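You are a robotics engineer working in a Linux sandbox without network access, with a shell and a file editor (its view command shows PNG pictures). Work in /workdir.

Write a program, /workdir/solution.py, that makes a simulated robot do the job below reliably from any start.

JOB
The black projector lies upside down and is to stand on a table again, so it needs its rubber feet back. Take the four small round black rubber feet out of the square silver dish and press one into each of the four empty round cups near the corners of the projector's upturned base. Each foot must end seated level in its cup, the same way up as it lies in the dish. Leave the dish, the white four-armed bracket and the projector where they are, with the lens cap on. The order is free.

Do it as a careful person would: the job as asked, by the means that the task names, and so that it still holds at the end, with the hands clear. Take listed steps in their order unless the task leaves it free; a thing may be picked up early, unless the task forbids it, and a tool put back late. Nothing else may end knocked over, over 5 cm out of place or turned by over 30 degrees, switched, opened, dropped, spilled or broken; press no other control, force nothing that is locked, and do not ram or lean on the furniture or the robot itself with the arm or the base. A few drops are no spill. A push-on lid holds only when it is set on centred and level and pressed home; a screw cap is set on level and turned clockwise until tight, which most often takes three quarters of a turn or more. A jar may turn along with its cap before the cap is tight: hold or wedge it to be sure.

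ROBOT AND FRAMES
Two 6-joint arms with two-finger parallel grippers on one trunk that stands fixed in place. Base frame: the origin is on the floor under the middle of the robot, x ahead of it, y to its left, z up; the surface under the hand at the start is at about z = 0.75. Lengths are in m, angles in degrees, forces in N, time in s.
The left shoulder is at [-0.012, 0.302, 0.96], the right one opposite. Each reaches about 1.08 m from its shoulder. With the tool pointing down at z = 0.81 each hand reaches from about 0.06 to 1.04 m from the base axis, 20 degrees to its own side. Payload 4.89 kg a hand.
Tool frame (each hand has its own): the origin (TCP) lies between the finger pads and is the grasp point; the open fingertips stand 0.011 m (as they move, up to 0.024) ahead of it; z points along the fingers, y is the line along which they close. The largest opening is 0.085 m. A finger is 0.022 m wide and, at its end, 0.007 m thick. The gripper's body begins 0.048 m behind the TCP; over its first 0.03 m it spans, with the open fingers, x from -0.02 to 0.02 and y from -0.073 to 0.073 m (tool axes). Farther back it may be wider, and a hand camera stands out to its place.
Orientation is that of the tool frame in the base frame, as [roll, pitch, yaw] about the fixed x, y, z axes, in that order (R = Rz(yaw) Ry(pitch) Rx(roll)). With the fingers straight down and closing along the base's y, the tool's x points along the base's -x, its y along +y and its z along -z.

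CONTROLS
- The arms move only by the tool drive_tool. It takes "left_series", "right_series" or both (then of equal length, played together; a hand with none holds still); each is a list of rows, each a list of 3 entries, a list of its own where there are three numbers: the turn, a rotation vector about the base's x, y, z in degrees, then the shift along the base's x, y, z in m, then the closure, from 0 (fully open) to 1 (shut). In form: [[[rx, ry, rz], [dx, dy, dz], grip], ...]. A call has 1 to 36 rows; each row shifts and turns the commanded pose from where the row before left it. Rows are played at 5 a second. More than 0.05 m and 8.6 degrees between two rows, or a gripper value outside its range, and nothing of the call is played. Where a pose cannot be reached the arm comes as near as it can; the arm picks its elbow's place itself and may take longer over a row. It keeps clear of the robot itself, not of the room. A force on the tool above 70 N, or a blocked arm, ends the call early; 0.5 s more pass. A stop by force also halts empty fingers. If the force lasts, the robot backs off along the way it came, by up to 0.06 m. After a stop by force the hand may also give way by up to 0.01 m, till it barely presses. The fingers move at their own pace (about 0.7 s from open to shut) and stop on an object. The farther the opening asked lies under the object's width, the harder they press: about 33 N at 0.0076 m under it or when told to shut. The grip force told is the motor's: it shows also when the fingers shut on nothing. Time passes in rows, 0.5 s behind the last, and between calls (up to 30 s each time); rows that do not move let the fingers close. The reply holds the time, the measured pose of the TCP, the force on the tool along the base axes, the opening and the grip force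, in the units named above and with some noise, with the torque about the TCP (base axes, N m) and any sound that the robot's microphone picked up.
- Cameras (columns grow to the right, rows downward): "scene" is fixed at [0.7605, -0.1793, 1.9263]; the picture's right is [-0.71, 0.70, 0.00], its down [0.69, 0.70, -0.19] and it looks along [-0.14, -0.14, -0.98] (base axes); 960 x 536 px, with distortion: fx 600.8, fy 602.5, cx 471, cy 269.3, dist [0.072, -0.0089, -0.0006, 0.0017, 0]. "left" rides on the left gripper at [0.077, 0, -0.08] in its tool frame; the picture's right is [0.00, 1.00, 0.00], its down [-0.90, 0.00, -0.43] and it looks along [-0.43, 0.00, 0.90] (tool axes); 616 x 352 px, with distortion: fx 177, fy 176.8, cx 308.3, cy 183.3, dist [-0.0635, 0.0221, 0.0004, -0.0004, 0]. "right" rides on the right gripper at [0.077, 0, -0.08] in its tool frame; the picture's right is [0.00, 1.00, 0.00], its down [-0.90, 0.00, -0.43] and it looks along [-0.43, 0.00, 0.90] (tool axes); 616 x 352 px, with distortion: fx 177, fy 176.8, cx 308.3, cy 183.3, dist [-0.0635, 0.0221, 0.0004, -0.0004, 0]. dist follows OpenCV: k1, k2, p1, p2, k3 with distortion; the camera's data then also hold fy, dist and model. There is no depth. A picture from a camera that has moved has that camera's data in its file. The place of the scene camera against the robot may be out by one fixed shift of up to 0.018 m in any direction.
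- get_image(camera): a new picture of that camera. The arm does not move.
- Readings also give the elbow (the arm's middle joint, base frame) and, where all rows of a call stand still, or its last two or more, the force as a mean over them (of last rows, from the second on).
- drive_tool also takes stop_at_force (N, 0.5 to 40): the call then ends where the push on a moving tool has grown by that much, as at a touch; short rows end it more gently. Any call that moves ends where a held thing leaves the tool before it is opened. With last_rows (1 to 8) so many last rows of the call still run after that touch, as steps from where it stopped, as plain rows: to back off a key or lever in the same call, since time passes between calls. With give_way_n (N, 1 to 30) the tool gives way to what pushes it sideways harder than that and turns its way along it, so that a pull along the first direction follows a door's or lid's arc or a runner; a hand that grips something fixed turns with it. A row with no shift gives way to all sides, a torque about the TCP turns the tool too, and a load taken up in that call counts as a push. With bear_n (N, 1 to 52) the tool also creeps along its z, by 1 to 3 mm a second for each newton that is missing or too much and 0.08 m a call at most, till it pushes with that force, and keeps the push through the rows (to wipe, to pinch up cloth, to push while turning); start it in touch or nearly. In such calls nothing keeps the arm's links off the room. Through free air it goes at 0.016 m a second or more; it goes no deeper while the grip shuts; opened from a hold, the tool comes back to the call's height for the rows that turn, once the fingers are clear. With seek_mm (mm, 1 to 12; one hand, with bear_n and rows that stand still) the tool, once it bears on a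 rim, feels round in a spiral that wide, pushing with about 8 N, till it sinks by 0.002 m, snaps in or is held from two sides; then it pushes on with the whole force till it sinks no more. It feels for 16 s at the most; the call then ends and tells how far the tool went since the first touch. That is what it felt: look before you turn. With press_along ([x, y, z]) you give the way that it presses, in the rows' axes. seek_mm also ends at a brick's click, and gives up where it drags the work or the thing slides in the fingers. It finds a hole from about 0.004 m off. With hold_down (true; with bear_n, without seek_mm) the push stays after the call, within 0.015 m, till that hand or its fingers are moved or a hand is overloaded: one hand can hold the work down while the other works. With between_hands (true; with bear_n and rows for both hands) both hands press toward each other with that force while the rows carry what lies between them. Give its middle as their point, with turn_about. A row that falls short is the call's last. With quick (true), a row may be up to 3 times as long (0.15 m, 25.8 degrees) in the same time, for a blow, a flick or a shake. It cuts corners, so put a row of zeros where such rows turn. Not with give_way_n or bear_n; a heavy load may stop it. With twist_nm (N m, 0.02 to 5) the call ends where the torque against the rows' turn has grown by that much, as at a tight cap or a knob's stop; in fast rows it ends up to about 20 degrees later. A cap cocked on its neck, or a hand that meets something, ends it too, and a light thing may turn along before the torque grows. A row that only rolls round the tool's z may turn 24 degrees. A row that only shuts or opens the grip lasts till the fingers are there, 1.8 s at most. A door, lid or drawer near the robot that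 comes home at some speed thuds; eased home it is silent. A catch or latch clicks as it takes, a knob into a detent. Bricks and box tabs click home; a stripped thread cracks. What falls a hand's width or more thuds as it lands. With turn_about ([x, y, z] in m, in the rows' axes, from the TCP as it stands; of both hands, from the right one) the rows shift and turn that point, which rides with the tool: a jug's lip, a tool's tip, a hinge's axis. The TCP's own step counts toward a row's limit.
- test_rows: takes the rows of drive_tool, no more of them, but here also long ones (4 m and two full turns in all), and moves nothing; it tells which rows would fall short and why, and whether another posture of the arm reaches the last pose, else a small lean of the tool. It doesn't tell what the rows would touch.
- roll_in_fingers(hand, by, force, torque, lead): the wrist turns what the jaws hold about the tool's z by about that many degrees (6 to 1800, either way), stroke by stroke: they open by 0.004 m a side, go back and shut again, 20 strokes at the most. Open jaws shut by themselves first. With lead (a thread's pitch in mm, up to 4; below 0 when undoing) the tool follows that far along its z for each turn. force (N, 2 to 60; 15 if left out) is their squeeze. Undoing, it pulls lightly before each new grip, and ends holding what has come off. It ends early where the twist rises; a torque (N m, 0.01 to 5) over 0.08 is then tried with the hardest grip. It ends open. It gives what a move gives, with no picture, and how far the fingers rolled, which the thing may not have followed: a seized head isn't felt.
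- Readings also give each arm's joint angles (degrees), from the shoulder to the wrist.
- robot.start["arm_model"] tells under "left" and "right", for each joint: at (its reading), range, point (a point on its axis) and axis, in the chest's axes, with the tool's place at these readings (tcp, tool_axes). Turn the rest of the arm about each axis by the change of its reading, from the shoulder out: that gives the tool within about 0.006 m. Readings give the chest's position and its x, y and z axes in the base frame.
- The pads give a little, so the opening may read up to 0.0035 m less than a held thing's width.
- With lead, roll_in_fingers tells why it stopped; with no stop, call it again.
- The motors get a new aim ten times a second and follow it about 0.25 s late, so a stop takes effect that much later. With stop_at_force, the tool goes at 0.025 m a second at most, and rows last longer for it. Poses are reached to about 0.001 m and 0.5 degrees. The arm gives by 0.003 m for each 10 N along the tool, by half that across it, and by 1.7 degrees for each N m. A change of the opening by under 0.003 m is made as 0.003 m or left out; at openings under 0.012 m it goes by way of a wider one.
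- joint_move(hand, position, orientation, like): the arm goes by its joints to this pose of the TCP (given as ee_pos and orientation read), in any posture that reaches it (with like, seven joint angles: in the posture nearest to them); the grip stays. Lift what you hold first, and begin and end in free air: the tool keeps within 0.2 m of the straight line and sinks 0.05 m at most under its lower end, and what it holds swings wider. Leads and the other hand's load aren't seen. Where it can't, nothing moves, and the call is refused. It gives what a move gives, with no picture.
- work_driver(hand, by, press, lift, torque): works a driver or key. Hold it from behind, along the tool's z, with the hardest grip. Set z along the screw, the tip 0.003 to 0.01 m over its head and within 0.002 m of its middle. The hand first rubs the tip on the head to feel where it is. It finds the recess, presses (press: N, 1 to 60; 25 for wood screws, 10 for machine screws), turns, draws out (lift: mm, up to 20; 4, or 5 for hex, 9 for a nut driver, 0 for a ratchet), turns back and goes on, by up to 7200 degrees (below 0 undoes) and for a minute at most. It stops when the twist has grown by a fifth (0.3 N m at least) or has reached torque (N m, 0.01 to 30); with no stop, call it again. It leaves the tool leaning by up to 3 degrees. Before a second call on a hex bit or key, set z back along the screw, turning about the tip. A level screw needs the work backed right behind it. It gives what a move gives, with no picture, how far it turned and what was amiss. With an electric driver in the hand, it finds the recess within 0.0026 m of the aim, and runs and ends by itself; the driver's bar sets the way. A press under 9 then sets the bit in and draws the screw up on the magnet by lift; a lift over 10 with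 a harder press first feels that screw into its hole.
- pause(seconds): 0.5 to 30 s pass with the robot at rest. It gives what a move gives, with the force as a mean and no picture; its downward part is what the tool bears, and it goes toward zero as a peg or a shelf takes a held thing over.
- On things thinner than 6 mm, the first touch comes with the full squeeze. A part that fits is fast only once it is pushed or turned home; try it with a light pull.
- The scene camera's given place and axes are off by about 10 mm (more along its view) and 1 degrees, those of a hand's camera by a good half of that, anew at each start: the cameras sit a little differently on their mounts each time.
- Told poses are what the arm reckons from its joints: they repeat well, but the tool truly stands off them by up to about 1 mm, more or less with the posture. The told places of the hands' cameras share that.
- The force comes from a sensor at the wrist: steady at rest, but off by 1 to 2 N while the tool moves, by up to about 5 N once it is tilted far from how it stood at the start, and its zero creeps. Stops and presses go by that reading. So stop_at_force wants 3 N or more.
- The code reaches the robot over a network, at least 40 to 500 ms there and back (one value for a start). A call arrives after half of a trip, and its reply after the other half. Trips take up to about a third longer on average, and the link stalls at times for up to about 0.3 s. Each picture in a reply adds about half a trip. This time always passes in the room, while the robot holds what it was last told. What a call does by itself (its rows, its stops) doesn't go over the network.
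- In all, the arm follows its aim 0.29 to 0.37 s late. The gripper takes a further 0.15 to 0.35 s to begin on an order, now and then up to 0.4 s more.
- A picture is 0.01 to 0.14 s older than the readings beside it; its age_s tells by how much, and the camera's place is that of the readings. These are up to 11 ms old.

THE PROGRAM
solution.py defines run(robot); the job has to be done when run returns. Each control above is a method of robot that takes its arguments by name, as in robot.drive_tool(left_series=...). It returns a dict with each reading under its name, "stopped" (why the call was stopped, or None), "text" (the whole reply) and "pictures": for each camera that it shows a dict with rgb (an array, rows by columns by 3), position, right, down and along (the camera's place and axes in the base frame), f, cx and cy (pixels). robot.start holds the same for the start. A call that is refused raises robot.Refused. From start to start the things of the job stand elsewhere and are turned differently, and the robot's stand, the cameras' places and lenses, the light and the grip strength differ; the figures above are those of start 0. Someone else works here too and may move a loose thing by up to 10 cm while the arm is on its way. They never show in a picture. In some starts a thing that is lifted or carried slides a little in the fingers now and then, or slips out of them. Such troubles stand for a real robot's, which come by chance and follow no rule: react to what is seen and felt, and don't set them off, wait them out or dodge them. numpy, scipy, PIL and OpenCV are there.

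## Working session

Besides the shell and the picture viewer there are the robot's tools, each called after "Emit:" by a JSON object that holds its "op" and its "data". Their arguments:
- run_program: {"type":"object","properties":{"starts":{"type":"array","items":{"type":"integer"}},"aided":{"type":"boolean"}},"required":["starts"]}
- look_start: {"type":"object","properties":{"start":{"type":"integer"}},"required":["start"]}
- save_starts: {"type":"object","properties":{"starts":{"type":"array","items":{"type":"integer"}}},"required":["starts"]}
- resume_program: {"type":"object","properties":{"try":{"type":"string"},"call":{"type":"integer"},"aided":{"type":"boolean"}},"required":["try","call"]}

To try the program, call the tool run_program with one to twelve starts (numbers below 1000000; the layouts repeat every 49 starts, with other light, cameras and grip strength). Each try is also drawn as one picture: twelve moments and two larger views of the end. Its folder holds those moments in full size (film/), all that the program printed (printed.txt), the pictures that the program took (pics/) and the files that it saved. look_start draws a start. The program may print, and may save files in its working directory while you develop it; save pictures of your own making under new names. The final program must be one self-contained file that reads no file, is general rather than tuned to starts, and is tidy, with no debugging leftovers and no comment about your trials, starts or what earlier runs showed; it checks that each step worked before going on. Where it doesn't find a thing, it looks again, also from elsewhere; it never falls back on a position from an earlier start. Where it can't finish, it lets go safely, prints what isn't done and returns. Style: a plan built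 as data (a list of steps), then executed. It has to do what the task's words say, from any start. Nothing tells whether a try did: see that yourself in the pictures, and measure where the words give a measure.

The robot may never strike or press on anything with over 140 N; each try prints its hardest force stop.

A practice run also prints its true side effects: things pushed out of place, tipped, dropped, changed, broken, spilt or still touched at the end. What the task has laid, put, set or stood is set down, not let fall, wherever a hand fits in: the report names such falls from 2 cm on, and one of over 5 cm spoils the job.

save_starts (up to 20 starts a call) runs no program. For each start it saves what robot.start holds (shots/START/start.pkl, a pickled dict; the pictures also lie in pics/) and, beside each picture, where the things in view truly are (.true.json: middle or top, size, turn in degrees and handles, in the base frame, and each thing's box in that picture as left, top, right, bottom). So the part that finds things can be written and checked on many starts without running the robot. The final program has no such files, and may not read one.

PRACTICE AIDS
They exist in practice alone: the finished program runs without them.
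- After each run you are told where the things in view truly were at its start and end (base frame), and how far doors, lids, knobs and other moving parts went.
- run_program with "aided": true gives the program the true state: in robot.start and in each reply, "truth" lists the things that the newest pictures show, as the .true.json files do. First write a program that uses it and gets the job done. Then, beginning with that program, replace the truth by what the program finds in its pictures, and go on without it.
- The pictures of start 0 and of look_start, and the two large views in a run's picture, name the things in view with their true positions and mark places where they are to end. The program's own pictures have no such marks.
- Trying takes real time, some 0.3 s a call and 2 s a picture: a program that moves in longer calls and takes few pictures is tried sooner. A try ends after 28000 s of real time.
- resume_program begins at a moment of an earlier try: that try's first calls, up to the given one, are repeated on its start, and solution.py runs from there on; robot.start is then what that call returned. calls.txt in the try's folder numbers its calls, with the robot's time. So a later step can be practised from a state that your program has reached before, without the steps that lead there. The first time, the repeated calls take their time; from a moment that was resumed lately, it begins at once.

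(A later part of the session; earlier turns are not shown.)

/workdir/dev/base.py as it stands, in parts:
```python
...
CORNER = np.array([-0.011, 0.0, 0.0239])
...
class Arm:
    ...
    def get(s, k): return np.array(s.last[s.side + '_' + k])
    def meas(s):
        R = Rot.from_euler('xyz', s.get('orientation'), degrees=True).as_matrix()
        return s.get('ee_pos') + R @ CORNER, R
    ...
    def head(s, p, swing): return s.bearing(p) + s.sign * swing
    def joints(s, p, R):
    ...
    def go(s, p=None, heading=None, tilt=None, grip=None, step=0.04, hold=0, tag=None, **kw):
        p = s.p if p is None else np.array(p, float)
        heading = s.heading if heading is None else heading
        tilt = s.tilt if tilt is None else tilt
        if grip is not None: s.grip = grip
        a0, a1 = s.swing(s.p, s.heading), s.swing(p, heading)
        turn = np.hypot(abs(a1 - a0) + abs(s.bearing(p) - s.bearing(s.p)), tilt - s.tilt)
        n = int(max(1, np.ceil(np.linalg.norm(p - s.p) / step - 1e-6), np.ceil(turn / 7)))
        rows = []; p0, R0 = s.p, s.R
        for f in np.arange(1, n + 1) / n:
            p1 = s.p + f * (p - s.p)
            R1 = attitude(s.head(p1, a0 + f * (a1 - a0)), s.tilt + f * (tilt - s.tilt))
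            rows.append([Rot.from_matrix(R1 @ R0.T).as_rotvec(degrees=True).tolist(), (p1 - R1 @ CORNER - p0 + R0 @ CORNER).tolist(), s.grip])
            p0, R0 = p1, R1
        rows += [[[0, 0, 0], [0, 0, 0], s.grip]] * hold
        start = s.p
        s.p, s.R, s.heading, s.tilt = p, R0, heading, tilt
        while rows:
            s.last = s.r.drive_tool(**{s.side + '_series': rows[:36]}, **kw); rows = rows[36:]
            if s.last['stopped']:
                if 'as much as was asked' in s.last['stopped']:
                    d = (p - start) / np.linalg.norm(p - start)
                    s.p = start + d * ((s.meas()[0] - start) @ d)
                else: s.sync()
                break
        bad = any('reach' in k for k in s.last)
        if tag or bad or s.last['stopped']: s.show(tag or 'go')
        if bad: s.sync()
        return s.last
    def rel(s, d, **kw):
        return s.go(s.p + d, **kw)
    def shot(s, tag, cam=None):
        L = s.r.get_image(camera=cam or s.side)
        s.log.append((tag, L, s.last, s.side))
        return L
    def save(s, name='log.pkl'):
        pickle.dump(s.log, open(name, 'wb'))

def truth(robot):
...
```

View /workdir/pics/a.png

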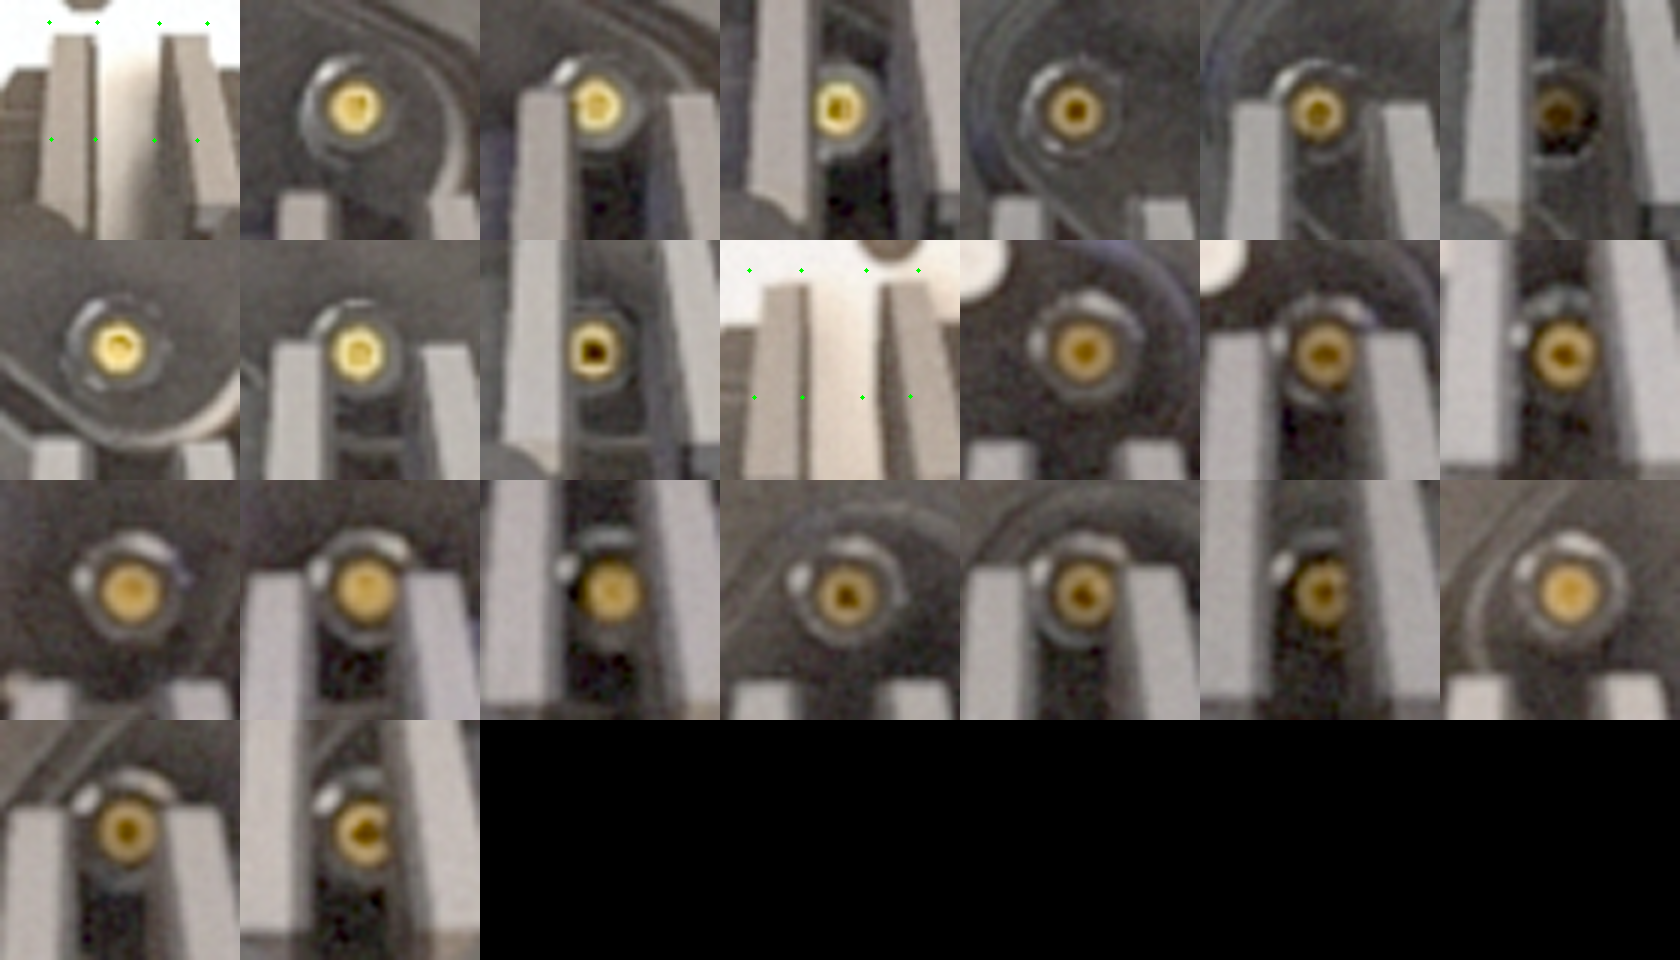

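```bash
cd /workdir; cat > dev/vis.py <<'EOF'

class View:
    def __init__(s, p, fix=np.zeros(6)):
        s.raw = p
        s.rgb = p['rgb']
        A = np.column_stack([p['right'], p['down'], p['along']])
        s.c = np.array(p['position']) + A @ fix[:3]
        s.A = A @ Rot.from_rotvec(fix[3:]).as_matrix()
    def project(s, X):
        p = s.raw
        Y = (np.asarray(X, float) - s.c) @ s.A
        z = np.maximum(Y[..., 2], 1e-3)
        x, y = Y[..., 0] / z, Y[..., 1] / z
        k1, k2, p1, p2, k3 = p['dist']; r2 = x * x + y * y; g = 1 + r2 * (k1 + r2 * (k2 + r2 * k3))
        return np.stack([p['f'] * (x * g + 2 * p1 * x * y + p2 * (r2 + 2 * x * x)) + p['cx'], p['fy'] * (y * g + p1 * (r2 + 2 * y * y) + 2 * p2 * x * y) + p['cy']], -1)
    def sample(s, X, img=None):
        uv = s.project(X).astype(np.float32)
        return cv2.remap(s.rgb.astype(np.float32) if img is None else img, uv[..., 0], uv[..., 1], cv2.INTER_CUBIC)

def circle(view, centre, radius, weights, span=0.002, fixed=False, rays=None):
    """edge fit; weights: colour weights, positive when the inside is higher."""
    from scipy.ndimage import gaussian_filter1d
    img = view.rgb.astype(np.float32) @ np.array(weights, np.float32)
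    ang = np.radians(np.arange(0, 360, 7.5) if rays is None else rays)
    dirs = np.column_stack([np.cos(ang), np.sin(ang), 0 * ang])
    c = np.array(centre, float); R = radius
    for it in range(4):
        rr = R + np.arange(-span, span + 1e-9, 0.0001) if it < 2 else R + np.arange(-0.0012, 0.00121, 0.0001)
        prof = view.sample(c + dirs[:, None] * rr[None, :, None], img)
        g = -gaussian_filter1d(prof, 3, axis=1, order=1, mode='nearest')
        k = np.argmax(g[:, 1:-1], 1) + 1; i = np.arange(len(k))
        a, b, d = g[i, k - 1], g[i, k], g[i, k + 1]
        r = rr[k] + 0.0001 * np.clip(0.5 * (a - d) / np.minimum(a - 2 * b + d, -1e-9), -1, 1)
        w0 = np.clip(b / max(np.percentile(b, 60), 1e-6), 0, 1) ** 2
        M = np.column_stack([dirs[:, :2], np.ones(len(k))])
        x = np.array([0, 0, R]); w = w0
        for j in range(8):
            pr = 30.0 if fixed else 0.01
            x = np.linalg.solve(M.T @ (M * w[:, None]) + np.diag([1e-6, 1e-6, pr]), M.T @ (w * r) + [0, 0, pr * radius])
            e = r - M @ x
            w = w0 / (1 + (e / 0.0003) ** 2)
        c[:2] += x[:2]; R = x[2]
    good = (np.abs(e) < 0.0004) & (w0 > 0.15)
    return c, R, good.mean(), np.median(b)

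DARK = (-1 / 3, -1 / 3, -1 / 3)
BRASS = (0.8, 0.6, -0.4)

def calibrate(a, feet):
    mid = np.mean(feet, 0); fix = np.zeros(6); pts = np.array(feet, float); obs = []
    for n, (sw, tilt, off) in enumerate([(20, 40, (-0.05, 0, .08)), (20, 40, (-0.055, 0, .02)), (20, 40, (-0.09, 0.03, .03)), (50, 40, (-0.055, -0.03, .02)), (50, 15, (-0.045, 0, .02)), (20, 15, (-0.045, 0, .02))]):
        h = a.head(mid, sw)
        a.go(mid + Rot.from_euler('z', h, degrees=True).apply(off), h, tilt, hold=1)
        p = list(a.shot('cal')['pictures'].values())[0]; v = View(p, fix)
        # coarse shift
        g = np.arange(-.012, .0121, .001); S = np.stack(np.meshgrid(g, g, [0.]), -1).reshape(-1, 3)
        dark = cv2.GaussianBlur(v.rgb.astype(np.float32).mean(2), (0, 0), 2); dark = dark - cv2.GaussianBlur(dark, (0, 0), 5)
        sh = S[np.argmin(v.sample(S[:, None] + pts[None], dark).sum(1))]
        for j, f in enumerate(pts):
            c, R, sup, st = circle(v, f + sh, 0.005, DARK)
            if sup > 0.8: obs.append((p, j, v.project(c)))
        def res(x):
            return np.concatenate([View(p, x[:6]).project(x[6 + 3 * j:9 + 3 * j]) - m for p, j, m in obs] + [x[:3] / 0.005 * .15, x[3:6] / 0.01 * .15, (x[6:] - np.ravel(feet)) / 0.01 * .15])
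        s = least_squares(res, np.r_[fix, pts.ravel()], x_scale=.001)
        fix, pts = s.x[:6], s.x[6:].reshape(-1, 3)
    print('cal', len(obs), s.fun[:2 * len(obs)].std().round(2), (fix[:3] * 1000).round(1), np.degrees(fix[3:]).round(2), ((pts - feet) * 1000).round(1).tolist())
    a.fix = fix
    return pts

def look(a, tag):
    return View(list(a.shot(tag)['pictures'].values())[0], a.fix)

def park(a):
    p = [0.42, -0.6 * a.sign, 1.12]
    a.go(p, a.head(p, 150), 0)

def settle(a, goal, tol=0.0003, tries=6, axes=(1, 1, 1)):
    for i in range(tries):
        e = (goal - a.meas()[0]) * axes
        if np.linalg.norm(e) < tol: break
        a.rel(e, hold=1)
    return i
EOF
cat dev/base.py dev/vis.py > solution.py; cat >> solution.py <<'EOF'

def run(robot):
    dish, feet, cups, P = truth(robot)
    l, a = Arm(robot, 'left'), Arm(robot, 'right')
    park(l)
    a.go(dish + [0, 0, 0.25], a.head(dish, 20), 40, grip=0.78)
    feet = calibrate(a, feet)
    h = a.head(dish, 20); ahead = Rot.from_euler('z', h, degrees=True).apply([1, 0, 0])
    a.go(dish + [0, 0, 0.015], h, 40, grip=0.85)
    a.rel([0, 0, -0.03], step=0.001, stop_at_force=4)
    floor = a.meas()[0][2]
    a.rel([0, 0, 0.015]); a.go(grip=0.78)
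    def tr(tag):
        T = [t for t in a.shot(tag)['truth'] if t['name'] == 'rubber foot']
        if not T: return print('   none')
        t = min(T, key=lambda t: np.linalg.norm(t['centre'] - a.meas()[0]))
        print('   ', tag, ((t['centre'] - a.meas()[0]) * 1000).round(1), t['centre'], t['tilt'], t['foot_top_z'])
    for n, (lift, dx) in enumerate([(0.5, 0), (1, 0), (1.5, 0), (2, 0), (2.5, 0), (3, 0), (1, 1), (1, -1), (1, 2), (1, -2), (1.5, 1), (1.5, -1)]):
        f = feet[n % 4]
        a.go(np.r_[f[:2], floor + 0.012] - 0.03 * ahead, hold=1)
        c, R, sup, st = circle(look(a, 'foot'), f, 0.005, DARK, span=0.003)
        print('== lift', lift, 'dx', dx, ((c - f) * 1000).round(1), round(R * 1000, 2), sup)
        feet[n % 4] = c
        goal = np.r_[c[:2], floor + lift / 1000] - dx / 1000 * ahead
        a.go(goal + [0, 0, 0.01]); a.go(goal, hold=1); k = settle(a, goal)
        print('   settle', k, ((a.meas()[0] - goal) * 1000).round(1)); tr('before')
        a.go(grip=1, hold=1, tag='   shut'); tr('shut')
        a.rel([0, 0, 0.01], hold=1); tr('up')
        if a.get('width') > 0.005:
            a.rel([0, 0, -0.015], step=0.001, stop_at_force=4); tr('down')
        a.go(grip=0.78, hold=1); a.rel([0, 0, 0.01])
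    a.save()
EOF
```

```text
(no output)
```

Emit:
{"op": "run_program", "data": {"starts": [8], "aided": true}}

```text
start 8: the program ran to its end; ended at 221 s after 220 calls; force stops 0; side effects: none; picture: runs/007_start8/film.png
truly, at the start (base frame, m): rubber foot middle [0.598, -0.118, 0.756], turned -90.0 degrees; lens side rear foot cup top [0.944, -0.248, 0.865], turned -87.0 degrees; rubber foot middle [0.562, -0.118, 0.756], turned -90.0 degrees; lens side front foot cup top [0.786, -0.258, 0.865], turned -87.0 degrees; rubber foot middle [0.598, -0.082, 0.756], turned -90.0 degrees; vent side rear foot cup top [0.931, -0.02, 0.865], turned -87.0 degrees; rubber foot middle [0.562, -0.082, 0.756], turned -90.0 degrees; vent side front foot cup top [0.772, -0.029, 0.865], turned -87.0 degrees; screw dish middle [0.58, -0.1, 0.756], turned -90.0 degrees; projector middle [0.842, -0.14, 0.81], turned -87.0 degrees; lens cap middle [0.691, -0.231, 0.822], turned -87.0 degrees; ceiling bracket middle [1.206, -0.34, 0.775], turned -90.0 degrees; focus ring middle [0.701, -0.23, 0.822], turned to 20.0 degrees (shut 0.0, open 120.0); tilt foot middle [0.747, -0.161, 0.857], turned -87.0 degrees
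truly, at the end (base frame, m): lens side rear foot cup top [0.944, -0.248, 0.865], turned -87.0 degrees; rubber foot middle [0.586, -0.098, 0.756], turned 74.0 degrees; lens side front foot cup top [0.786, -0.258, 0.865], turned -87.0 degrees; rubber foot middle [0.627, -0.081, 0.756], turned -109.0 degrees; vent side rear foot cup top [0.931, -0.02, 0.865], turned -87.0 degrees; rubber foot middle [0.596, -0.08, 0.756], turned -130.0 degrees; vent side front foot cup top [0.772, -0.029, 0.865], turned -87.0 degrees; screw dish middle [0.591, -0.099, 0.756], turned -95.0 degrees; projector middle [0.842, -0.14, 0.81], turned -87.0 degrees; lens cap middle [0.691, -0.231, 0.822], turned -87.0 degrees; ceiling bracket middle [1.206, -0.34, 0.775], turned -90.0 degrees; focus ring middle [0.701, -0.23, 0.822], turned to 20.0 degrees (shut 0.0, open 120.0); tilt foot middle [0.747, -0.161, 0.857], turned -87.0 degrees; dust filter middle [0.863, 0.004, 0.817], turned -87.0 degrees
truly, parts that move: focus ring turns from 0 (shut) to 120 (open) degrees: 20 at the start, 20 to 20 on the way, 20 at the end
548] err [0.4 0.7 0.1] F [ 2.1 -0.1  1.8] w 0.0101 43.0  144.5
    shut [ 1.1 -0.5  2.2] [0.598, -0.118, 0.757] 0 [0.754, 0.759]
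    up [ 1.1 -0.6  1.9] [0.598, -0.118, 0.766] 0 [0.763, 0.768]
go [ 0.597  -0.1181  0.7548] err [0.5 0.1 0. ] F [2.5 0.2 2.3] w 0.0101 42.8 e on the tool changed by as mu 149.0
    down [1.  0.1 2.2] [0.598, -0.118, 0.757] 0 [0.754, 0.759]
== lift 1 dx -1 [ 1.2 -0.8  0. ] 4.93 1.0
   settle 1 [-0.1 -0.  -0.2]
    before [-1.1 -0.2  2.5] [0.599, -0.083, 0.757] 0 [0.754, 0.759]
   shut [ 0.6    -0.0828  0.7544] err [-0.3 -0.  -0.6] F [ 1.7 -0.2  2.3] w 0.0105 42.9  157.8
    shut [-0.  -1.2  2.6] [0.6, -0.084, 0.757] 0 [0.754, 0.759]
    up [-0.  -1.   1.5] [0.6, -0.084, 0.766] 0 [0.764, 0.769]
go [ 0.6001 -0.0829  0.7546] err [-0.1 -0.1  0. ] F [ 2.6 -0.1  2.3] w 0.0105 43.0 e on the tool changed by as mu 162.5
    down [-0.1 -1.1  2.4] [0.6, -0.084, 0.757] 0 [0.754, 0.759]
== lift 1 dx 2 [-1.4  1.1  0. ] 5.08 1.0
   settle 5 [-0.3 -0.2  0.4]
    before [1.4 2.9 1.9] [0.562, -0.117, 0.757] 0 [0.754, 0.759]
   shut [ 0.5609 -0.1191  0.7553] err [0.3 0.5 0.5] F [1.7 0.2 3. ] w 0.0088 42.5  177.2
    shut [2.1 2.1 1.7] [0.563, -0.117, 0.757] 2 [0.754, 0.759]
go [ 0.5605 -0.119   0.7643] err [0. 0. 0.] F [ 2.3 -0.2  1.5] w 0.0 34.6 thing left the tool; the comma 178.2
    up [25.5 34.  -8.3] [0.586, -0.085, 0.756] 180 [0.754, 0.759]
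== lift 1 dx -2 [ 0.5 -0.2  0. ] 7.66 0.375
   settle 0 [ 0.  -0.2 -0.1]
    before [20.9 -4.7  1.4] [0.585, -0.085, 0.756] 180 [0.754, 0.759]
   shut [ 0.5642 -0.0803  0.7545] err [ 0.1 -0.2 -0.2] F [2.4 0.2 2.3] w 0.0 34.4  185.6
    shut [20.8 -4.7  1.5] [0.585, -0.085, 0.756] 180 [0.754, 0.759]
    up [21.1 -4.7 -9. ] [0.585, -0.085, 0.756] 180 [0.754, 0.759]
== lift 1.5 dx 1 [-0.1  0.7  0. ] 6.81 0.2916666666666667
   settle 5 [-0.4  0.3  0.6]
    before [12.2  8.1  1.2] [0.608, -0.109, 0.757] 0 [0.754, 0.759]
   shut [ 0.5958 -0.1172  0.7558] err [ 0.1 -0.1  0.2] F [2.1 0.1 2. ] w 0.0 34.8  201.2
    shut [12.2  8.2  1.2] [0.608, -0.109, 0.757] 0 [0.754, 0.759]
    up [12.   8.3 -8.4] [0.608, -0.109, 0.757] 0 [0.754, 0.759]
== lift 1.5 dx -1 [-1.9 -0.1  0. ] 5.17 0.3333333333333333
   settle 5 [ 0.4  0.1 -0.2]
    before [-2.7  0.7  1. ] [0.596, -0.082, 0.756] 178 [0.753, 0.758]
   shut [ 0.5989 -0.0828  0.756 ] err [ 0.6 -0.1  3.2] F [ 2.6 -0.4  9.2] w 0.0 34.5  216.8
    shut [-2.9  2.8 -1. ] [0.596, -0.08, 0.755] 175 [0.752, 0.758]
    up [-2.6  2.9 -7.2] [0.596, -0.08, 0.756] 180 [0.754, 0.759]
```

```bash
cd /workdir; cat $(ls -d runs/* | tail -1)/printed.txt | head -62 | sed 's/on the tool changed.*//' | cut -c1-150
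```

```text
cal 19 0.16 [ -5.    2.5 -11.7] [-0.48 -0.14  0.37] [[0.4, -0.9, -0.2], [0.4, -0.8, -0.4], [0.6, -0.8, -0.4], [0.4, -0.7, -0.2]]
go [ 0.5809 -0.1001  0.7537] err [ 0.9 -0.1  0. ] F [2.2 0.  2.5] w 0.0123 0.1 e 
== lift 0.5 dx 0 [-0.1  0.   0. ] 5.07 1.0
   settle 5 [-0.7  0.3  0.5]
    before [0.5 0.6 1.3] [0.562, -0.118, 0.756] 0 [0.754, 0.759]
   shut [ 0.5616 -0.1198  0.7548] err [ 0.4 -0.3  0.3] F [ 1.8 -0.1  1.4] w 0.0101 42.1  40.6
    shut [1.4 0.8 2.2] [0.563, -0.119, 0.757] 1 [0.754, 0.759]
    up [1.6 0.7 2.1] [0.563, -0.119, 0.766] 1 [0.763, 0.768]
go [ 0.5619 -0.1195  0.7546] err [0.8 0.  0. ] F [ 2.2 -0.4  2.5] w 0.0101 42.8 e 
    down [1.1 0.5 2.4] [0.563, -0.119, 0.757] 1 [0.754, 0.759]
== lift 1 dx 0 [-0.   0.1  0. ] 5.0 0.9583333333333334
   settle 5 [-0.6  0.4 -0.6]
    before [0.3 0.4 1.9] [0.562, -0.082, 0.756] 0 [0.754, 0.759]
   shut [ 0.5618 -0.0825  0.754 ] err [-0.1  0.1 -0.6] F [ 2.1 -0.3  1.9] w 0.0101 42.7  59.7
    shut [1.2 0.5 3. ] [0.563, -0.082, 0.757] 0 [0.754, 0.759]
    up [1.  0.5 2.7] [0.563, -0.082, 0.767] 0 [0.764, 0.769]
go [ 0.5621 -0.0827  0.7542] err [ 0.2 -0.1  0. ] F [ 2.2 -0.4  2.4] w 0.0101 43.0 e 
    down [ 0.9 -0.3  1.8] [0.563, -0.083, 0.756] 0 [0.754, 0.759]
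== lift 1.5 dx 0 [-0.   0.4  0. ] 5.08 1.0
   settle 5 [ 0.5  0.2 -0.5]
    before [-1.   0.2  1.3] [0.598, -0.118, 0.756] 0 [0.754, 0.759]
   shut [ 0.5983 -0.1181  0.7556] err [0.1 0.7 0.3] F [ 2.3 -0.1  2.4] w 0.0101 43.0  79.3
    shut [0.7 0.1 1.4] [0.599, -0.118, 0.757] 0 [0.754, 0.759]
    up [0.8 0.2 0.5] [0.599, -0.118, 0.766] 1 [0.764, 0.769]
go [ 0.5985 -0.1182  0.7557] err [0.3 0.6 0. ] F [ 2.4 -0.7  3. ] w 0.0101 42.4 e 
    down [0.5 0.2 1.3] [0.599, -0.118, 0.757] 1 [0.754, 0.759]
== lift 2 dx 0 [-0.1 -0.1  0. ] 4.94 0.9791666666666666
   settle 5 [-0.4  0.3 -0.1]
    before [0.1 0.5 0.4] [0.598, -0.082, 0.756] 0 [0.754, 0.759]
   shut [ 0.5986 -0.0831  0.7557] err [ 0.6  0.3 -0.1] F [2.2 0.1 2.3] w 0.0101 43.1  97.9
    shut [0.4 0.1 1.3] [0.599, -0.083, 0.757] 0 [0.754, 0.759]
    up [ 0.7 -0.   1.1] [0.599, -0.083, 0.767] 0 [0.764, 0.769]
go [ 0.5985 -0.083   0.7555] err [0.5 0.4 0. ] F [ 2.5 -0.4  2.7] w 0.0101 42.8 e 
    down [ 0.5 -0.   1.5] [0.599, -0.083, 0.757] 0 [0.754, 0.759]
== lift 2.5 dx 0 [ 1.3 -0.3  0. ] 5.05 1.0
   settle 5 [-0.7 -0.4  0. ]
    before [0.2 1.7 0.8] [0.563, -0.118, 0.757] 0 [0.754, 0.759]
   shut [ 0.5628 -0.12    0.7583] err [0. 0. 0.] F [ 2.2 -0.1  3.5] w 0.0 31.6 thing left the tool; the comma 117.2
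    shut [-0.8  4.  -2.3] [0.562, -0.116, 0.756] 0 [0.754, 0.759]
    up [ -1.7   3.8 -10.4] [0.561, -0.116, 0.757] 0 [0.754, 0.759]
== lift 3 dx 0 [0.1 1.3 0. ] 4.95 1.0
   settle 3 [ 0.1 -0.2  0. ]
    before [-0.4  0.7  0.3] [0.562, -0.081, 0.757] 0 [0.754, 0.759]
   shut [ 0.5625 -0.0816  0.7576] err [ 0.2 -0.3  0.2] F [ 2.2 -0.2  4.5] w 0.0 33.0  129.6
    shut [ 0.5  0.6 -1.6] [0.563, -0.081, 0.756] 1 [0.753, 0.758]
go [ 0.5623 -0.0818  0.7666] err [0. 0. 0.] F [ 2.  -0.2  1.4] w 0.0 34.8 thing left the tool; the comma 130.5
    up [ 0.7  0.8 -9.6] [0.563, -0.081, 0.757] 0 [0.754, 0.759]
== lift 1 dx 1 [-1.6  1.1  0. ] 5.01 1.0
   settle 5 [0.6 0.6 0.2]
    before [0.1 0.5 2.1] [0.597, -0.117, 0.757] 0 [0.754, 0.759]
   shut [ 0.5969 -0.1175  0.7548] err [0.4 0.7 0.1] F [ 2.1 -0.1  1.8] w 0.0101 43.0  144.5
    shut [ 1.1 -0.5  2.2] [0.598, -0.118, 0.757] 0 [0.754, 0.759]
    up [ 1.1 -0.6  1.9] [0.598, -0.118, 0.766] 0 [0.763, 0.768]
go [ 0.597  -0.1181  0.7548] err [0.5 0.1 0. ] F [2.5 0.2 2.3] w 0.0101 42.8 e 
    down [1.  0.1 2.2] [0.598, -0.118, 0.757] 0 [0.754, 0.759]
== lift 1 dx -1 [ 1.2 -0.8  0. ] 4.93 1.0
   settle 1 [-0.1 -0.  -0.2]
    before [-1.1 -0.2  2.5] [0.599, -0.083, 0.757] 0 [0.754, 0.759]
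   shut [ 0.6    -0.0828  0.7544] err [-0.3 -0.  -0.6] F [ 1.7 -0.2  2.3] w 0.0105 42.9  157.8
    shut [-0.  -1.2  2.6] [0.6, -0.084, 0.757] 0 [0.754, 0.759]
    up [-0.  -1.   1.5] [0.6, -0.084, 0.766] 0 [0.764, 0.769]
go [ 0.6001 -0.0829  0.7546] err [-0.1 -0.1  0. ] F [ 2.6 -0.1  2.3] w 0.0105 43.0 e 
```

```bash
cd /workdir
cat dev/base.py dev/vis.py > solution.py; cat >> solution.py <<'EOF'

def run(robot):
    dish, feet, cups, P = truth(robot)
    l, a = Arm(robot, 'left'), Arm(robot, 'right')
    park(l)
    p = np.array([0.85, -0.1, 0.92])
    a.go(p, a.head(p, 20), 40, grip=0.78, hold=2)
    D = []
    def rec(pic=True):
        D.append((a.p.copy(), a.R.copy(), a.last, {k: v for k, v in robot.get_image(camera='right')['pictures']['right'].items() if k != 'rgb'} if pic else None))
    rec()
    for d in [[0, .0003, 0]] * 10 + [[0, -.0003, 0]] * 10 + [[.0003, 0, 0]] * 10 + [[-.0003, 0, 0]] * 10 + [[0, 0, -.0003]] * 10:
        a.rel(d, hold=1); rec()
    rng = np.random.default_rng(0)
    for i in range(20):
        a.go(p + rng.normal(0, .003, 3), hold=1); rec()
    for i in range(10):
        a.go(p + [0.004, 0.004, 0.004]); a.go(p + [0, 0.0002 * i, 0], hold=1); rec()
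    pickle.dump(D, open('D.pkl', 'wb'))
EOF
```

```text
(no output)
```

Emit:
{"op": "run_program", "data": {"starts": [8], "aided": true}}

```text
start 8: the program ran to its end; ended at 115 s after 173 calls; force stops 0; side effects: none; picture: runs/008_start8/film.png
truly, at the start (base frame, m): rubber foot middle [0.598, -0.118, 0.756], turned -90.0 degrees; lens side rear foot cup top [0.944, -0.248, 0.865], turned -87.0 degrees; rubber foot middle [0.562, -0.118, 0.756], turned -90.0 degrees; lens side front foot cup top [0.786, -0.258, 0.865], turned -87.0 degrees; rubber foot middle [0.598, -0.082, 0.756], turned -90.0 degrees; vent side rear foot cup top [0.931, -0.02, 0.865], turned -87.0 degrees; rubber foot middle [0.562, -0.082, 0.756], turned -90.0 degrees; vent side front foot cup top [0.772, -0.029, 0.865], turned -87.0 degrees; screw dish middle [0.58, -0.1, 0.756], turned -90.0 degrees; projector middle [0.842, -0.14, 0.81], turned -87.0 degrees; lens cap middle [0.691, -0.231, 0.822], turned -87.0 degrees; ceiling bracket middle [1.206, -0.34, 0.775], turned -90.0 degrees; focus ring middle [0.701, -0.23, 0.822], turned to 20.0 degrees (shut 0.0, open 120.0); tilt foot middle [0.747, -0.161, 0.857], turned -87.0 degrees
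truly, at the end (base frame, m): lens side rear foot cup top [0.944, -0.248, 0.865], turned -87.0 degrees; lens side front foot cup top [0.786, -0.258, 0.865], turned -87.0 degrees; rubber foot middle [0.598, -0.082, 0.756], turned -90.0 degrees; vent side rear foot cup top [0.931, -0.02, 0.865], turned -87.0 degrees; rubber foot middle [0.562, -0.082, 0.756], turned -90.0 degrees; vent side front foot cup top [0.772, -0.029, 0.865], turned -87.0 degrees; screw dish middle [0.58, -0.1, 0.756], turned -90.0 degrees; projector middle [0.842, -0.14, 0.81], turned -87.0 degrees; lens cap middle [0.691, -0.231, 0.822], turned -87.0 degrees; ceiling bracket middle [1.206, -0.34, 0.775], turned -90.0 degrees; tilt foot middle [0.747, -0.161, 0.857], turned -87.0 degrees; dust filter middle [0.863, 0.004, 0.817], turned -87.0 degrees; focus ring middle [0.701, -0.23, 0.822], turned to 20.0 degrees (shut 0.0, open 120.0); precision screwdriver middle [1.057, -0.324, 0.757], turned 39.0 degrees; inner pliers handle middle [1.035, -0.352, 0.756], turned to -0.0 degrees (shut 0.0, open 172.0); outer pliers handle middle [1.029, -0.365, 0.756], turned to -0.0 degrees (shut 0.0, open 172.0)
truly, parts that move: focus ring turns from 0 (shut) to 120 (open) degrees: 20 at the start, 20 to 20 on the way, 20 at the end; inner pliers handle turns from 0 (shut) to 172 (open) degrees: -0 at the start, -0 to -0 on the way, -0 at the end; outer pliers handle turns from 0 (shut) to 172 (open) degrees: -0 at the start, -0 to -0 on the way, -0 at the end
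```

```bash
cd /workdir; cat > dev/db.py <<'EOF'
import sys; sys.path.insert(0,'dev')
from base import *
D=pickle.load(open(sys.argv[1],'rb'))
class R_: start=pickle.load(open('shots/8/start.pkl','rb'))
a=Arm(R_,'right')
def tp(L): return np.array(L['right_ee_pos']),Rot.from_euler('xyz',L['right_orientation'],degrees=True).as_matrix()
Ms=[];ts=[]
for p,R,L,c in D:
    t,Rm=tp(L); A=np.column_stack([c['right'],c['down'],c['along']]); Ms.append(Rm.T@A)
M=Rot.from_matrix(Ms).mean().as_matrix()
for p,R,L,c in D:
    t,Rm=tp(L); A=np.column_stack([c['right'],c['down'],c['along']]); Rm=A@M.T; ts.append(Rm.T@(c['position']-t))
print(np.std(ts,0))
q0=None
for i,(p,R,L,c) in enumerate(D):
    t,Rm=tp(L); A=np.column_stack([c['right'],c['down'],c['along']]); Rm=Rot.from_matrix(A@M.T).as_matrix()
    pm=t+Rm@CORNER; qc=a.joints(p,R); qm=a.joints(pm,Rm)
    if q0 is None: q0=qc;p0=p
    f=lambda v,k:' '.join('%4d'%round(x*k) for x in v)
    print('%2d'%i,f(p-p0,1e4),'|',f(pm-p0,1e4),'|',f(qc-q0,100),'|',f(qm-q0,100))
EOF
python3 dev/db.py $(ls -d runs/* | tail -1)/D.pkl | sed 's/  */ /g'
```

```text
[0.0001 0.0002 0.0002]
 0 0 0 0 | -6 2 5 | 0 0 0 0 0 0 | -5 -8 0 -24 -24 -28
 1 0 3 0 | -6 1 6 | 2 1 -2 0 1 2 | -6 -9 0 -26 -25 -30
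 2 0 6 0 | -6 12 -4 | 5 2 -4 0 3 4 | 3 3 -3 -14 -19 -21
 3 0 9 0 | -6 12 -4 | 7 4 -6 0 4 7 | 3 3 -3 -14 -19 -21
 4 0 12 0 | -6 11 -4 | 10 5 -8 0 6 9 | 2 3 -3 -14 -19 -21
 5 0 15 0 | -5 23 -5 | 12 6 -10 0 7 11 | 12 10 -13 -14 -15 -13
 6 0 18 0 | -5 22 -5 | 15 7 -12 0 8 13 | 11 9 -12 -13 -15 -13
 7 0 21 0 | -5 23 -5 | 17 9 -14 0 10 15 | 12 10 -13 -14 -15 -13
 8 0 24 0 | -4 29 -6 | 20 10 -17 0 11 18 | 17 14 -19 -14 -13 -11
 9 0 27 0 | -4 27 -5 | 22 11 -19 0 13 20 | 15 12 -17 -14 -14 -11
10 0 30 0 | -4 28 -5 | 25 12 -21 0 14 22 | 16 13 -18 -14 -14 -11
11 0 27 0 | -4 28 -5 | 22 11 -19 0 13 20 | 16 13 -18 -14 -13 -10
12 0 24 0 | -4 27 -5 | 20 10 -17 0 11 18 | 15 12 -17 -14 -14 -12
13 0 21 0 | -4 27 -5 | 17 9 -14 0 10 15 | 15 12 -17 -14 -14 -11
14 0 18 0 | -5 19 -5 | 15 7 -12 0 8 13 | 9 8 -9 -10 -17 -14
15 0 15 0 | -4 19 -5 | 12 6 -10 0 7 11 | 9 9 -11 -11 -17 -14
16 0 12 0 | -4 19 -5 | 10 5 -8 0 6 9 | 9 9 -11 -11 -16 -14
17 0 9 0 | -4 19 -5 | 7 4 -6 0 4 7 | 9 9 -11 -12 -16 -14
18 0 6 0 | -6 8 -2 | 5 2 -4 0 3 4 | 0 0 0 -13 -22 -24
19 0 3 0 | -6 8 -3 | 2 1 -2 0 1 2 | 0 1 0 -12 -22 -24
20 0 0 0 | -6 8 -3 | 0 0 0 0 0 0 | 0 1 0 -12 -22 -24
21 3 0 0 | -6 8 -3 | 0 3 -6 -3 0 0 | 0 1 0 -12 -22 -24
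22 6 0 0 | 5 7 -3 | -1 7 -12 -6 0 -1 | -3 13 -21 -22 -24 -24
23 9 0 0 | 5 8 -2 | -1 10 -18 -9 0 -1 | -2 12 -23 -23 -24 -24
24 12 0 0 | 5 8 -3 | -1 13 -25 -12 -1 -1 | -2 13 -22 -22 -24 -24
25 15 0 0 | 12 7 -1 | -1 17 -31 -14 -1 -1 | -4 19 -37 -32 -27 -26
26 18 0 0 | 12 7 -1 | -2 20 -37 -17 -1 -2 | -4 19 -37 -32 -27 -26
27 21 0 0 | 12 7 -1 | -2 23 -43 -20 -1 -2 | -4 19 -37 -32 -27 -26
28 24 0 0 | 24 4 -4 | -2 27 -49 -23 -1 -2 | -7 33 -58 -41 -27 -29
29 27 0 0 | 24 4 -4 | -3 30 -55 -26 -1 -2 | -7 33 -58 -40 -26 -29
30 30 0 0 | 24 4 -4 | -3 33 -61 -29 -2 -3 | -7 33 -58 -40 -26 -29
31 27 0 0 | 24 4 -4 | -3 30 -55 -26 -1 -2 | -7 33 -58 -40 -27 -29
32 24 0 0 | 24 4 -4 | -2 27 -49 -23 -1 -2 | -7 33 -58 -40 -26 -29
33 21 0 0 | 24 4 -4 | -2 23 -43 -20 -1 -2 | -7 33 -58 -41 -27 -29
34 18 0 0 | 14 7 -2 | -2 20 -37 -17 -1 -2 | -3 22 -41 -33 -23 -28
35 15 0 0 | 14 7 -3 | -1 17 -31 -14 -1 -1 | -3 23 -40 -32 -23 -28
36 12 0 0 | 14 7 -3 | -1 13 -25 -12 -1 -1 | -3 23 -41 -33 -23 -28
37 9 0 0 | 4 5 -2 | -1 10 -18 -9 0 -1 | -4 10 -17 -20 -26 -28
38 6 0 0 | 4 5 -2 | -1 7 -12 -6 0 -1 | -4 10 -17 -20 -26 -28
39 3 0 0 | 4 5 -2 | 0 3 -6 -3 0 0 | -4 10 -17 -20 -26 -28
40 0 0 0 | -6 7 -2 | 0 0 0 0 0 0 | -2 0 1 -11 -25 -24
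41 0 0 -3 | -6 7 -2 | 0 2 1 3 0 0 | -2 0 1 -11 -25 -24
42 0 0 -6 | -6 7 -2 | 0 4 2 7 0 0 | -2 0 1 -11 -25 -24
43 0 0 -9 | -5 8 -13 | 0 7 4 10 0 0 | -1 9 3 -1 -24 -23
44 0 0 -12 | -5 8 -12 | 0 9 5 13 0 0 | -1 9 2 -2 -25 -24
45 0 0 -15 | -5 8 -13 | 0 11 6 17 0 0 | -1 9 3 -1 -25 -24
46 0 0 -18 | -5 8 -13 | 0 13 7 20 0 0 | -1 9 3 -1 -25 -24
47 0 0 -21 | -5 6 -24 | 0 15 8 24 0 0 | -2 16 7 9 -23 -26
48 0 0 -24 | -5 6 -23 | 0 18 9 27 0 0 | -2 16 7 9 -23 -26
49 0 0 -27 | -5 6 -23 | 0 20 11 30 0 0 | -2 16 7 8 -23 -26
50 0 0 -30 | -7 7 -34 | 0 22 12 34 0 0 | -2 22 15 23 -24 -25
51 4 -4 19 | 3 -4 20 | -4 -11 -13 -25 -2 -3 | -12 -11 -20 -48 -30 -33
52 3 -16 11 | 3 -14 10 | -14 -11 0 -15 -8 -12 | -20 -8 -9 -38 -33 -41
53 39 28 -21 | 37 35 -23 | 20 71 -92 -14 11 18 | 18 74 -101 -37 -12 -8
54 -38 -19 1 | -38 -14 -2 | -12 -51 89 35 -7 -11 | -16 -44 80 17 -32 -39
55 -70 -7 -37 | -73 -2 -40 | 1 -52 160 109 1 1 | -3 -50 158 96 -24 -28
56 -22 -16 -9 | -24 -15 -9 | -11 -24 60 32 -6 -10 | -18 -24 54 9 -33 -40
57 12 31 -4 | 9 34 -7 | 25 30 -45 -8 14 22 | 19 31 -48 -25 -13 -7
58 41 -20 11 | 35 -16 13 | -20 30 -75 -51 -11 -18 | -24 25 -73 -68 -37 -47
59 27 3 -22 | 26 7 -18 | 0 48 -49 -1 0 0 | -4 47 -60 -29 -24 -28
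60 -28 -14 7 | -32 -10 2 | -9 -41 63 19 -5 -8 | -13 -39 62 4 -30 -35
61 -30 -6 -5 | -31 0 -4 | -2 -33 68 34 -1 -2 | -5 -29 56 12 -25 -29
62 16 6 11 | 10 7 8 | 4 13 -42 -28 2 3 | -3 10 -36 -40 -24 -26
63 -20 -4 24 | -19 -2 21 | -1 -40 33 -8 -1 -1 | -8 -35 24 -26 -27 -29
64 45 -38 45 | 38 -34 46 | -35 2 -85 -94 -20 -31 | -39 -2 -81 -110 -45 -60
65 40 23 8 | 40 27 10 | 15 49 -102 -48 9 14 | 11 51 -114 -75 -17 -14
66 -9 44 59 | -14 47 56 | 37 -35 -35 -57 21 33 | 32 -34 -34 -71 -6 6
67 54 39 11 | 49 42 4 | 27 69 -143 -65 15 24 | 22 71 -141 -77 -10 -3
68 -36 0 20 | -37 7 13 | 3 -55 66 12 2 3 | 1 -45 56 -4 -23 -24
69 -39 12 13 | -44 16 15 | 14 -47 65 22 8 12 | 9 -51 64 2 -18 -17
70 21 -36 -20 | 18 -34 -21 | -31 23 -11 2 -18 -28 | -38 24 -14 -18 -46 -59
71 0 0 0 | -5 4 -3 | 0 0 0 0 0 0 | -4 0 0 -14 -25 -30
72 0 2 0 | -4 5 1 | 2 1 -1 0 1 1 | -3 -1 -4 -19 -24 -29
73 0 4 0 | -5 7 -1 | 3 2 -3 0 2 3 | -2 0 -2 -16 -23 -27
74 0 6 0 | -2 11 4 | 5 2 -4 0 3 4 | 2 1 -12 -21 -21 -21
75 0 8 0 | -4 12 0 | 7 3 -6 0 4 6 | 3 2 -7 -15 -20 -20
76 0 10 0 | -4 12 -1 | 8 4 -7 0 5 7 | 3 3 -8 -17 -20 -22
77 0 12 0 | -4 15 -3 | 10 5 -8 0 6 9 | 5 6 -9 -15 -19 -20
78 0 14 0 | -3 15 1 | 12 6 -10 0 7 10 | 5 4 -13 -20 -19 -20
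79 0 16 0 | -6 15 -2 | 13 7 -11 0 7 12 | 5 3 -5 -14 -19 -20
80 0 18 0 | -4 26 1 | 15 7 -12 0 8 13 | 14 8 -19 -21 -14 -12
```

```bash
cd /workdir
python3 - <<'EOF'
s=open('/workdir/dev/vis.py').read()
s=s[:s.index('def settle')]+'''def settle(a, goal, tol=0.0003, tries=6):
    aim = np.array(goal)
    for i in range(tries):
        if i: a.go(aim + [0, 0, 0.003])
        a.go(aim, hold=1)
        e = goal - a.meas()[0]
        if np.linalg.norm(e) < tol: break
        aim = aim + e * (1 if i == 0 else 0.6)
    return i

def tr(a, tag, ref=None):
    T = [t for t in a.shot(tag)['truth'] if t['name'] == 'rubber foot']
    if not T: return print('   none')
    ref = a.meas()[0] if ref is None else ref
    t = min(T, key=lambda t: np.linalg.norm(t['centre'] - ref))
    print('   ', tag, ((t['centre'] - ref) * 1000).round(1), t['centre'], t['tilt'], t['foot_top_z'])

def frame(h): return Rot.from_euler('z', h, degrees=True).as_matrix()
mm = lambda v: (np.asarray(v) * 1000).round(2)
'''
open('/workdir/dev/vis.py','w').write(s)
s=open('/workdir/dev/base.py').read()
s=s.replace("if tag or bad or s.last['stopped']: s.show","if tag or bad or (s.last['stopped'] and 'as was asked' not in s.last['stopped']) or any('sound' in k or 'heard' in k for k in s.last): s.show")
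open('/workdir/dev/base.py','w').write(s)
EOF
cat dev/base.py dev/vis.py > solution.py; cat >> solution.py <<'EOF'

def run(robot):
    dish, feet, cups, P = truth(robot)
    l, a = Arm(robot, 'left'), Arm(robot, 'right')
    park(l)
    a.go(dish + [0, 0, 0.25], a.head(dish, 20), 40, grip=0.78)
    feet = calibrate(a, feet)
    hd = a.head(dish, 20)
    a.go(dish + [0, 0, 0.015], hd, 40, grip=0.85)
    a.rel([0, 0, -0.03], step=0.001, stop_at_force=4)
    floor = a.meas()[0][2]
    a.rel([0, 0, 0.015]); a.go(grip=0.78)
    for n in range(2):
        f, cup = feet[n], cups[n]
        H = frame(hd)
        a.go(np.r_[f[:2], 0.92], hd, grip=0.78)
        a.go(np.r_[f[:2], floor + 0.012] - 0.03 * H[:, 0], hold=1)
        c, R, sup, st = circle(look(a, 'foot'), f, 0.005, DARK, span=0.003)
        goal = np.r_[c[:2], floor + 0.0013] + 0.0005 * H[:, 0]
        a.go(goal + [0, 0, 0.008]); k = settle(a, goal)
        print('== settle', k, mm(a.meas()[0] - goal), 'foot before', mm(H.T @ (c - a.meas()[0])))
        a.go(grip=0.93, hold=1, tag='shut')
        rel = c - a.meas()[0]; prot = a.meas()[0][2] - floor
        a.rel([0, 0, 0.012], hold=1)
        v = look(a, 'held')
        c2, R, sup, st = circle(v, a.meas()[0] + rel, 0.005, DARK, fixed=True, span=0.003)
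        rel = H.T @ (c2 - a.meas()[0]); print('held', mm(rel), mm(R), sup, 'prot', mm(prot))
        a.go(np.r_[a.p[:2], 0.885])
        h = a.head(cup, 15); H = frame(h)
        a.go(cup + [0, 0, 0.02] - 0.03 * H[:, 0], h)
        for off in ([-0.03, 0, 0.01], [-0.06, 0, 0.01], [-0.03, 0.02, 0.01], [-0.027, 0, 0.008]):
            a.go(cup + H @ off, hold=1)
            c, R, sup, st = circle(look(a, 'cup'), cup, 0.0034, BRASS, span=0.0025)
            print('cup', mm(H.T @ (c - cup)), mm(R), sup, 'w', a.get('width'))
        for dx, dy in [(0, 0), (.5, 0), (1, 0), (1.5, 0), (-.5, 0), (-1, 0), (-1.5, 0), (0, .5), (0, 1), (0, 1.5), (0, -.5), (0, -1), (0, -1.5), (0, 0)]:
            goal = c + H @ [dx / 1000 - rel[0], dy / 1000 - rel[1], 0]; goal[2] = 0.868 + prot + 0.002
            settle(a, goal, 0.00025)
            a.rel([0, 0, -0.01], step=0.001, stop_at_force=3)
            p = a.meas()[0]
            print((dx, dy), mm(H.T @ (p - c) + rel)[:2], 'z', mm(p[2] - 0.868), a.get('ft_force'), a.get('width'))
            if (dx, dy) != (0, 0): a.rel([0, 0, 0.006])
            else:
                tr(a, 'in', cup); a.rel([0, 0, 0.006])
        settle(a, goal, 0.00025)
        a.rel([0, 0, -0.01], step=0.001, stop_at_force=3)
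        a.go(grip=0.82, hold=1); tr(a, 'released', cup)
        a.rel([0, 0, 0.012]); a.go(grip=1); tr(a, 'released', cup)
        settle(a, np.r_[c[:2], 0.876])
        a.rel([0, 0, -0.012], step=0.001, stop_at_force=3, tag='touch')
        for k in range(8): a.rel([0, 0, -0.002], hold=2, tag='press')
        a.rel([0, 0, 0.03]); tr(a, 'pressed', cup)
        a.rel([0, 0, -0.02], step=0.001, stop_at_force=3, tag='touch')
        a.rel([0, 0, 0.03])
    a.save()
EOF
```

```text
(no output)
```

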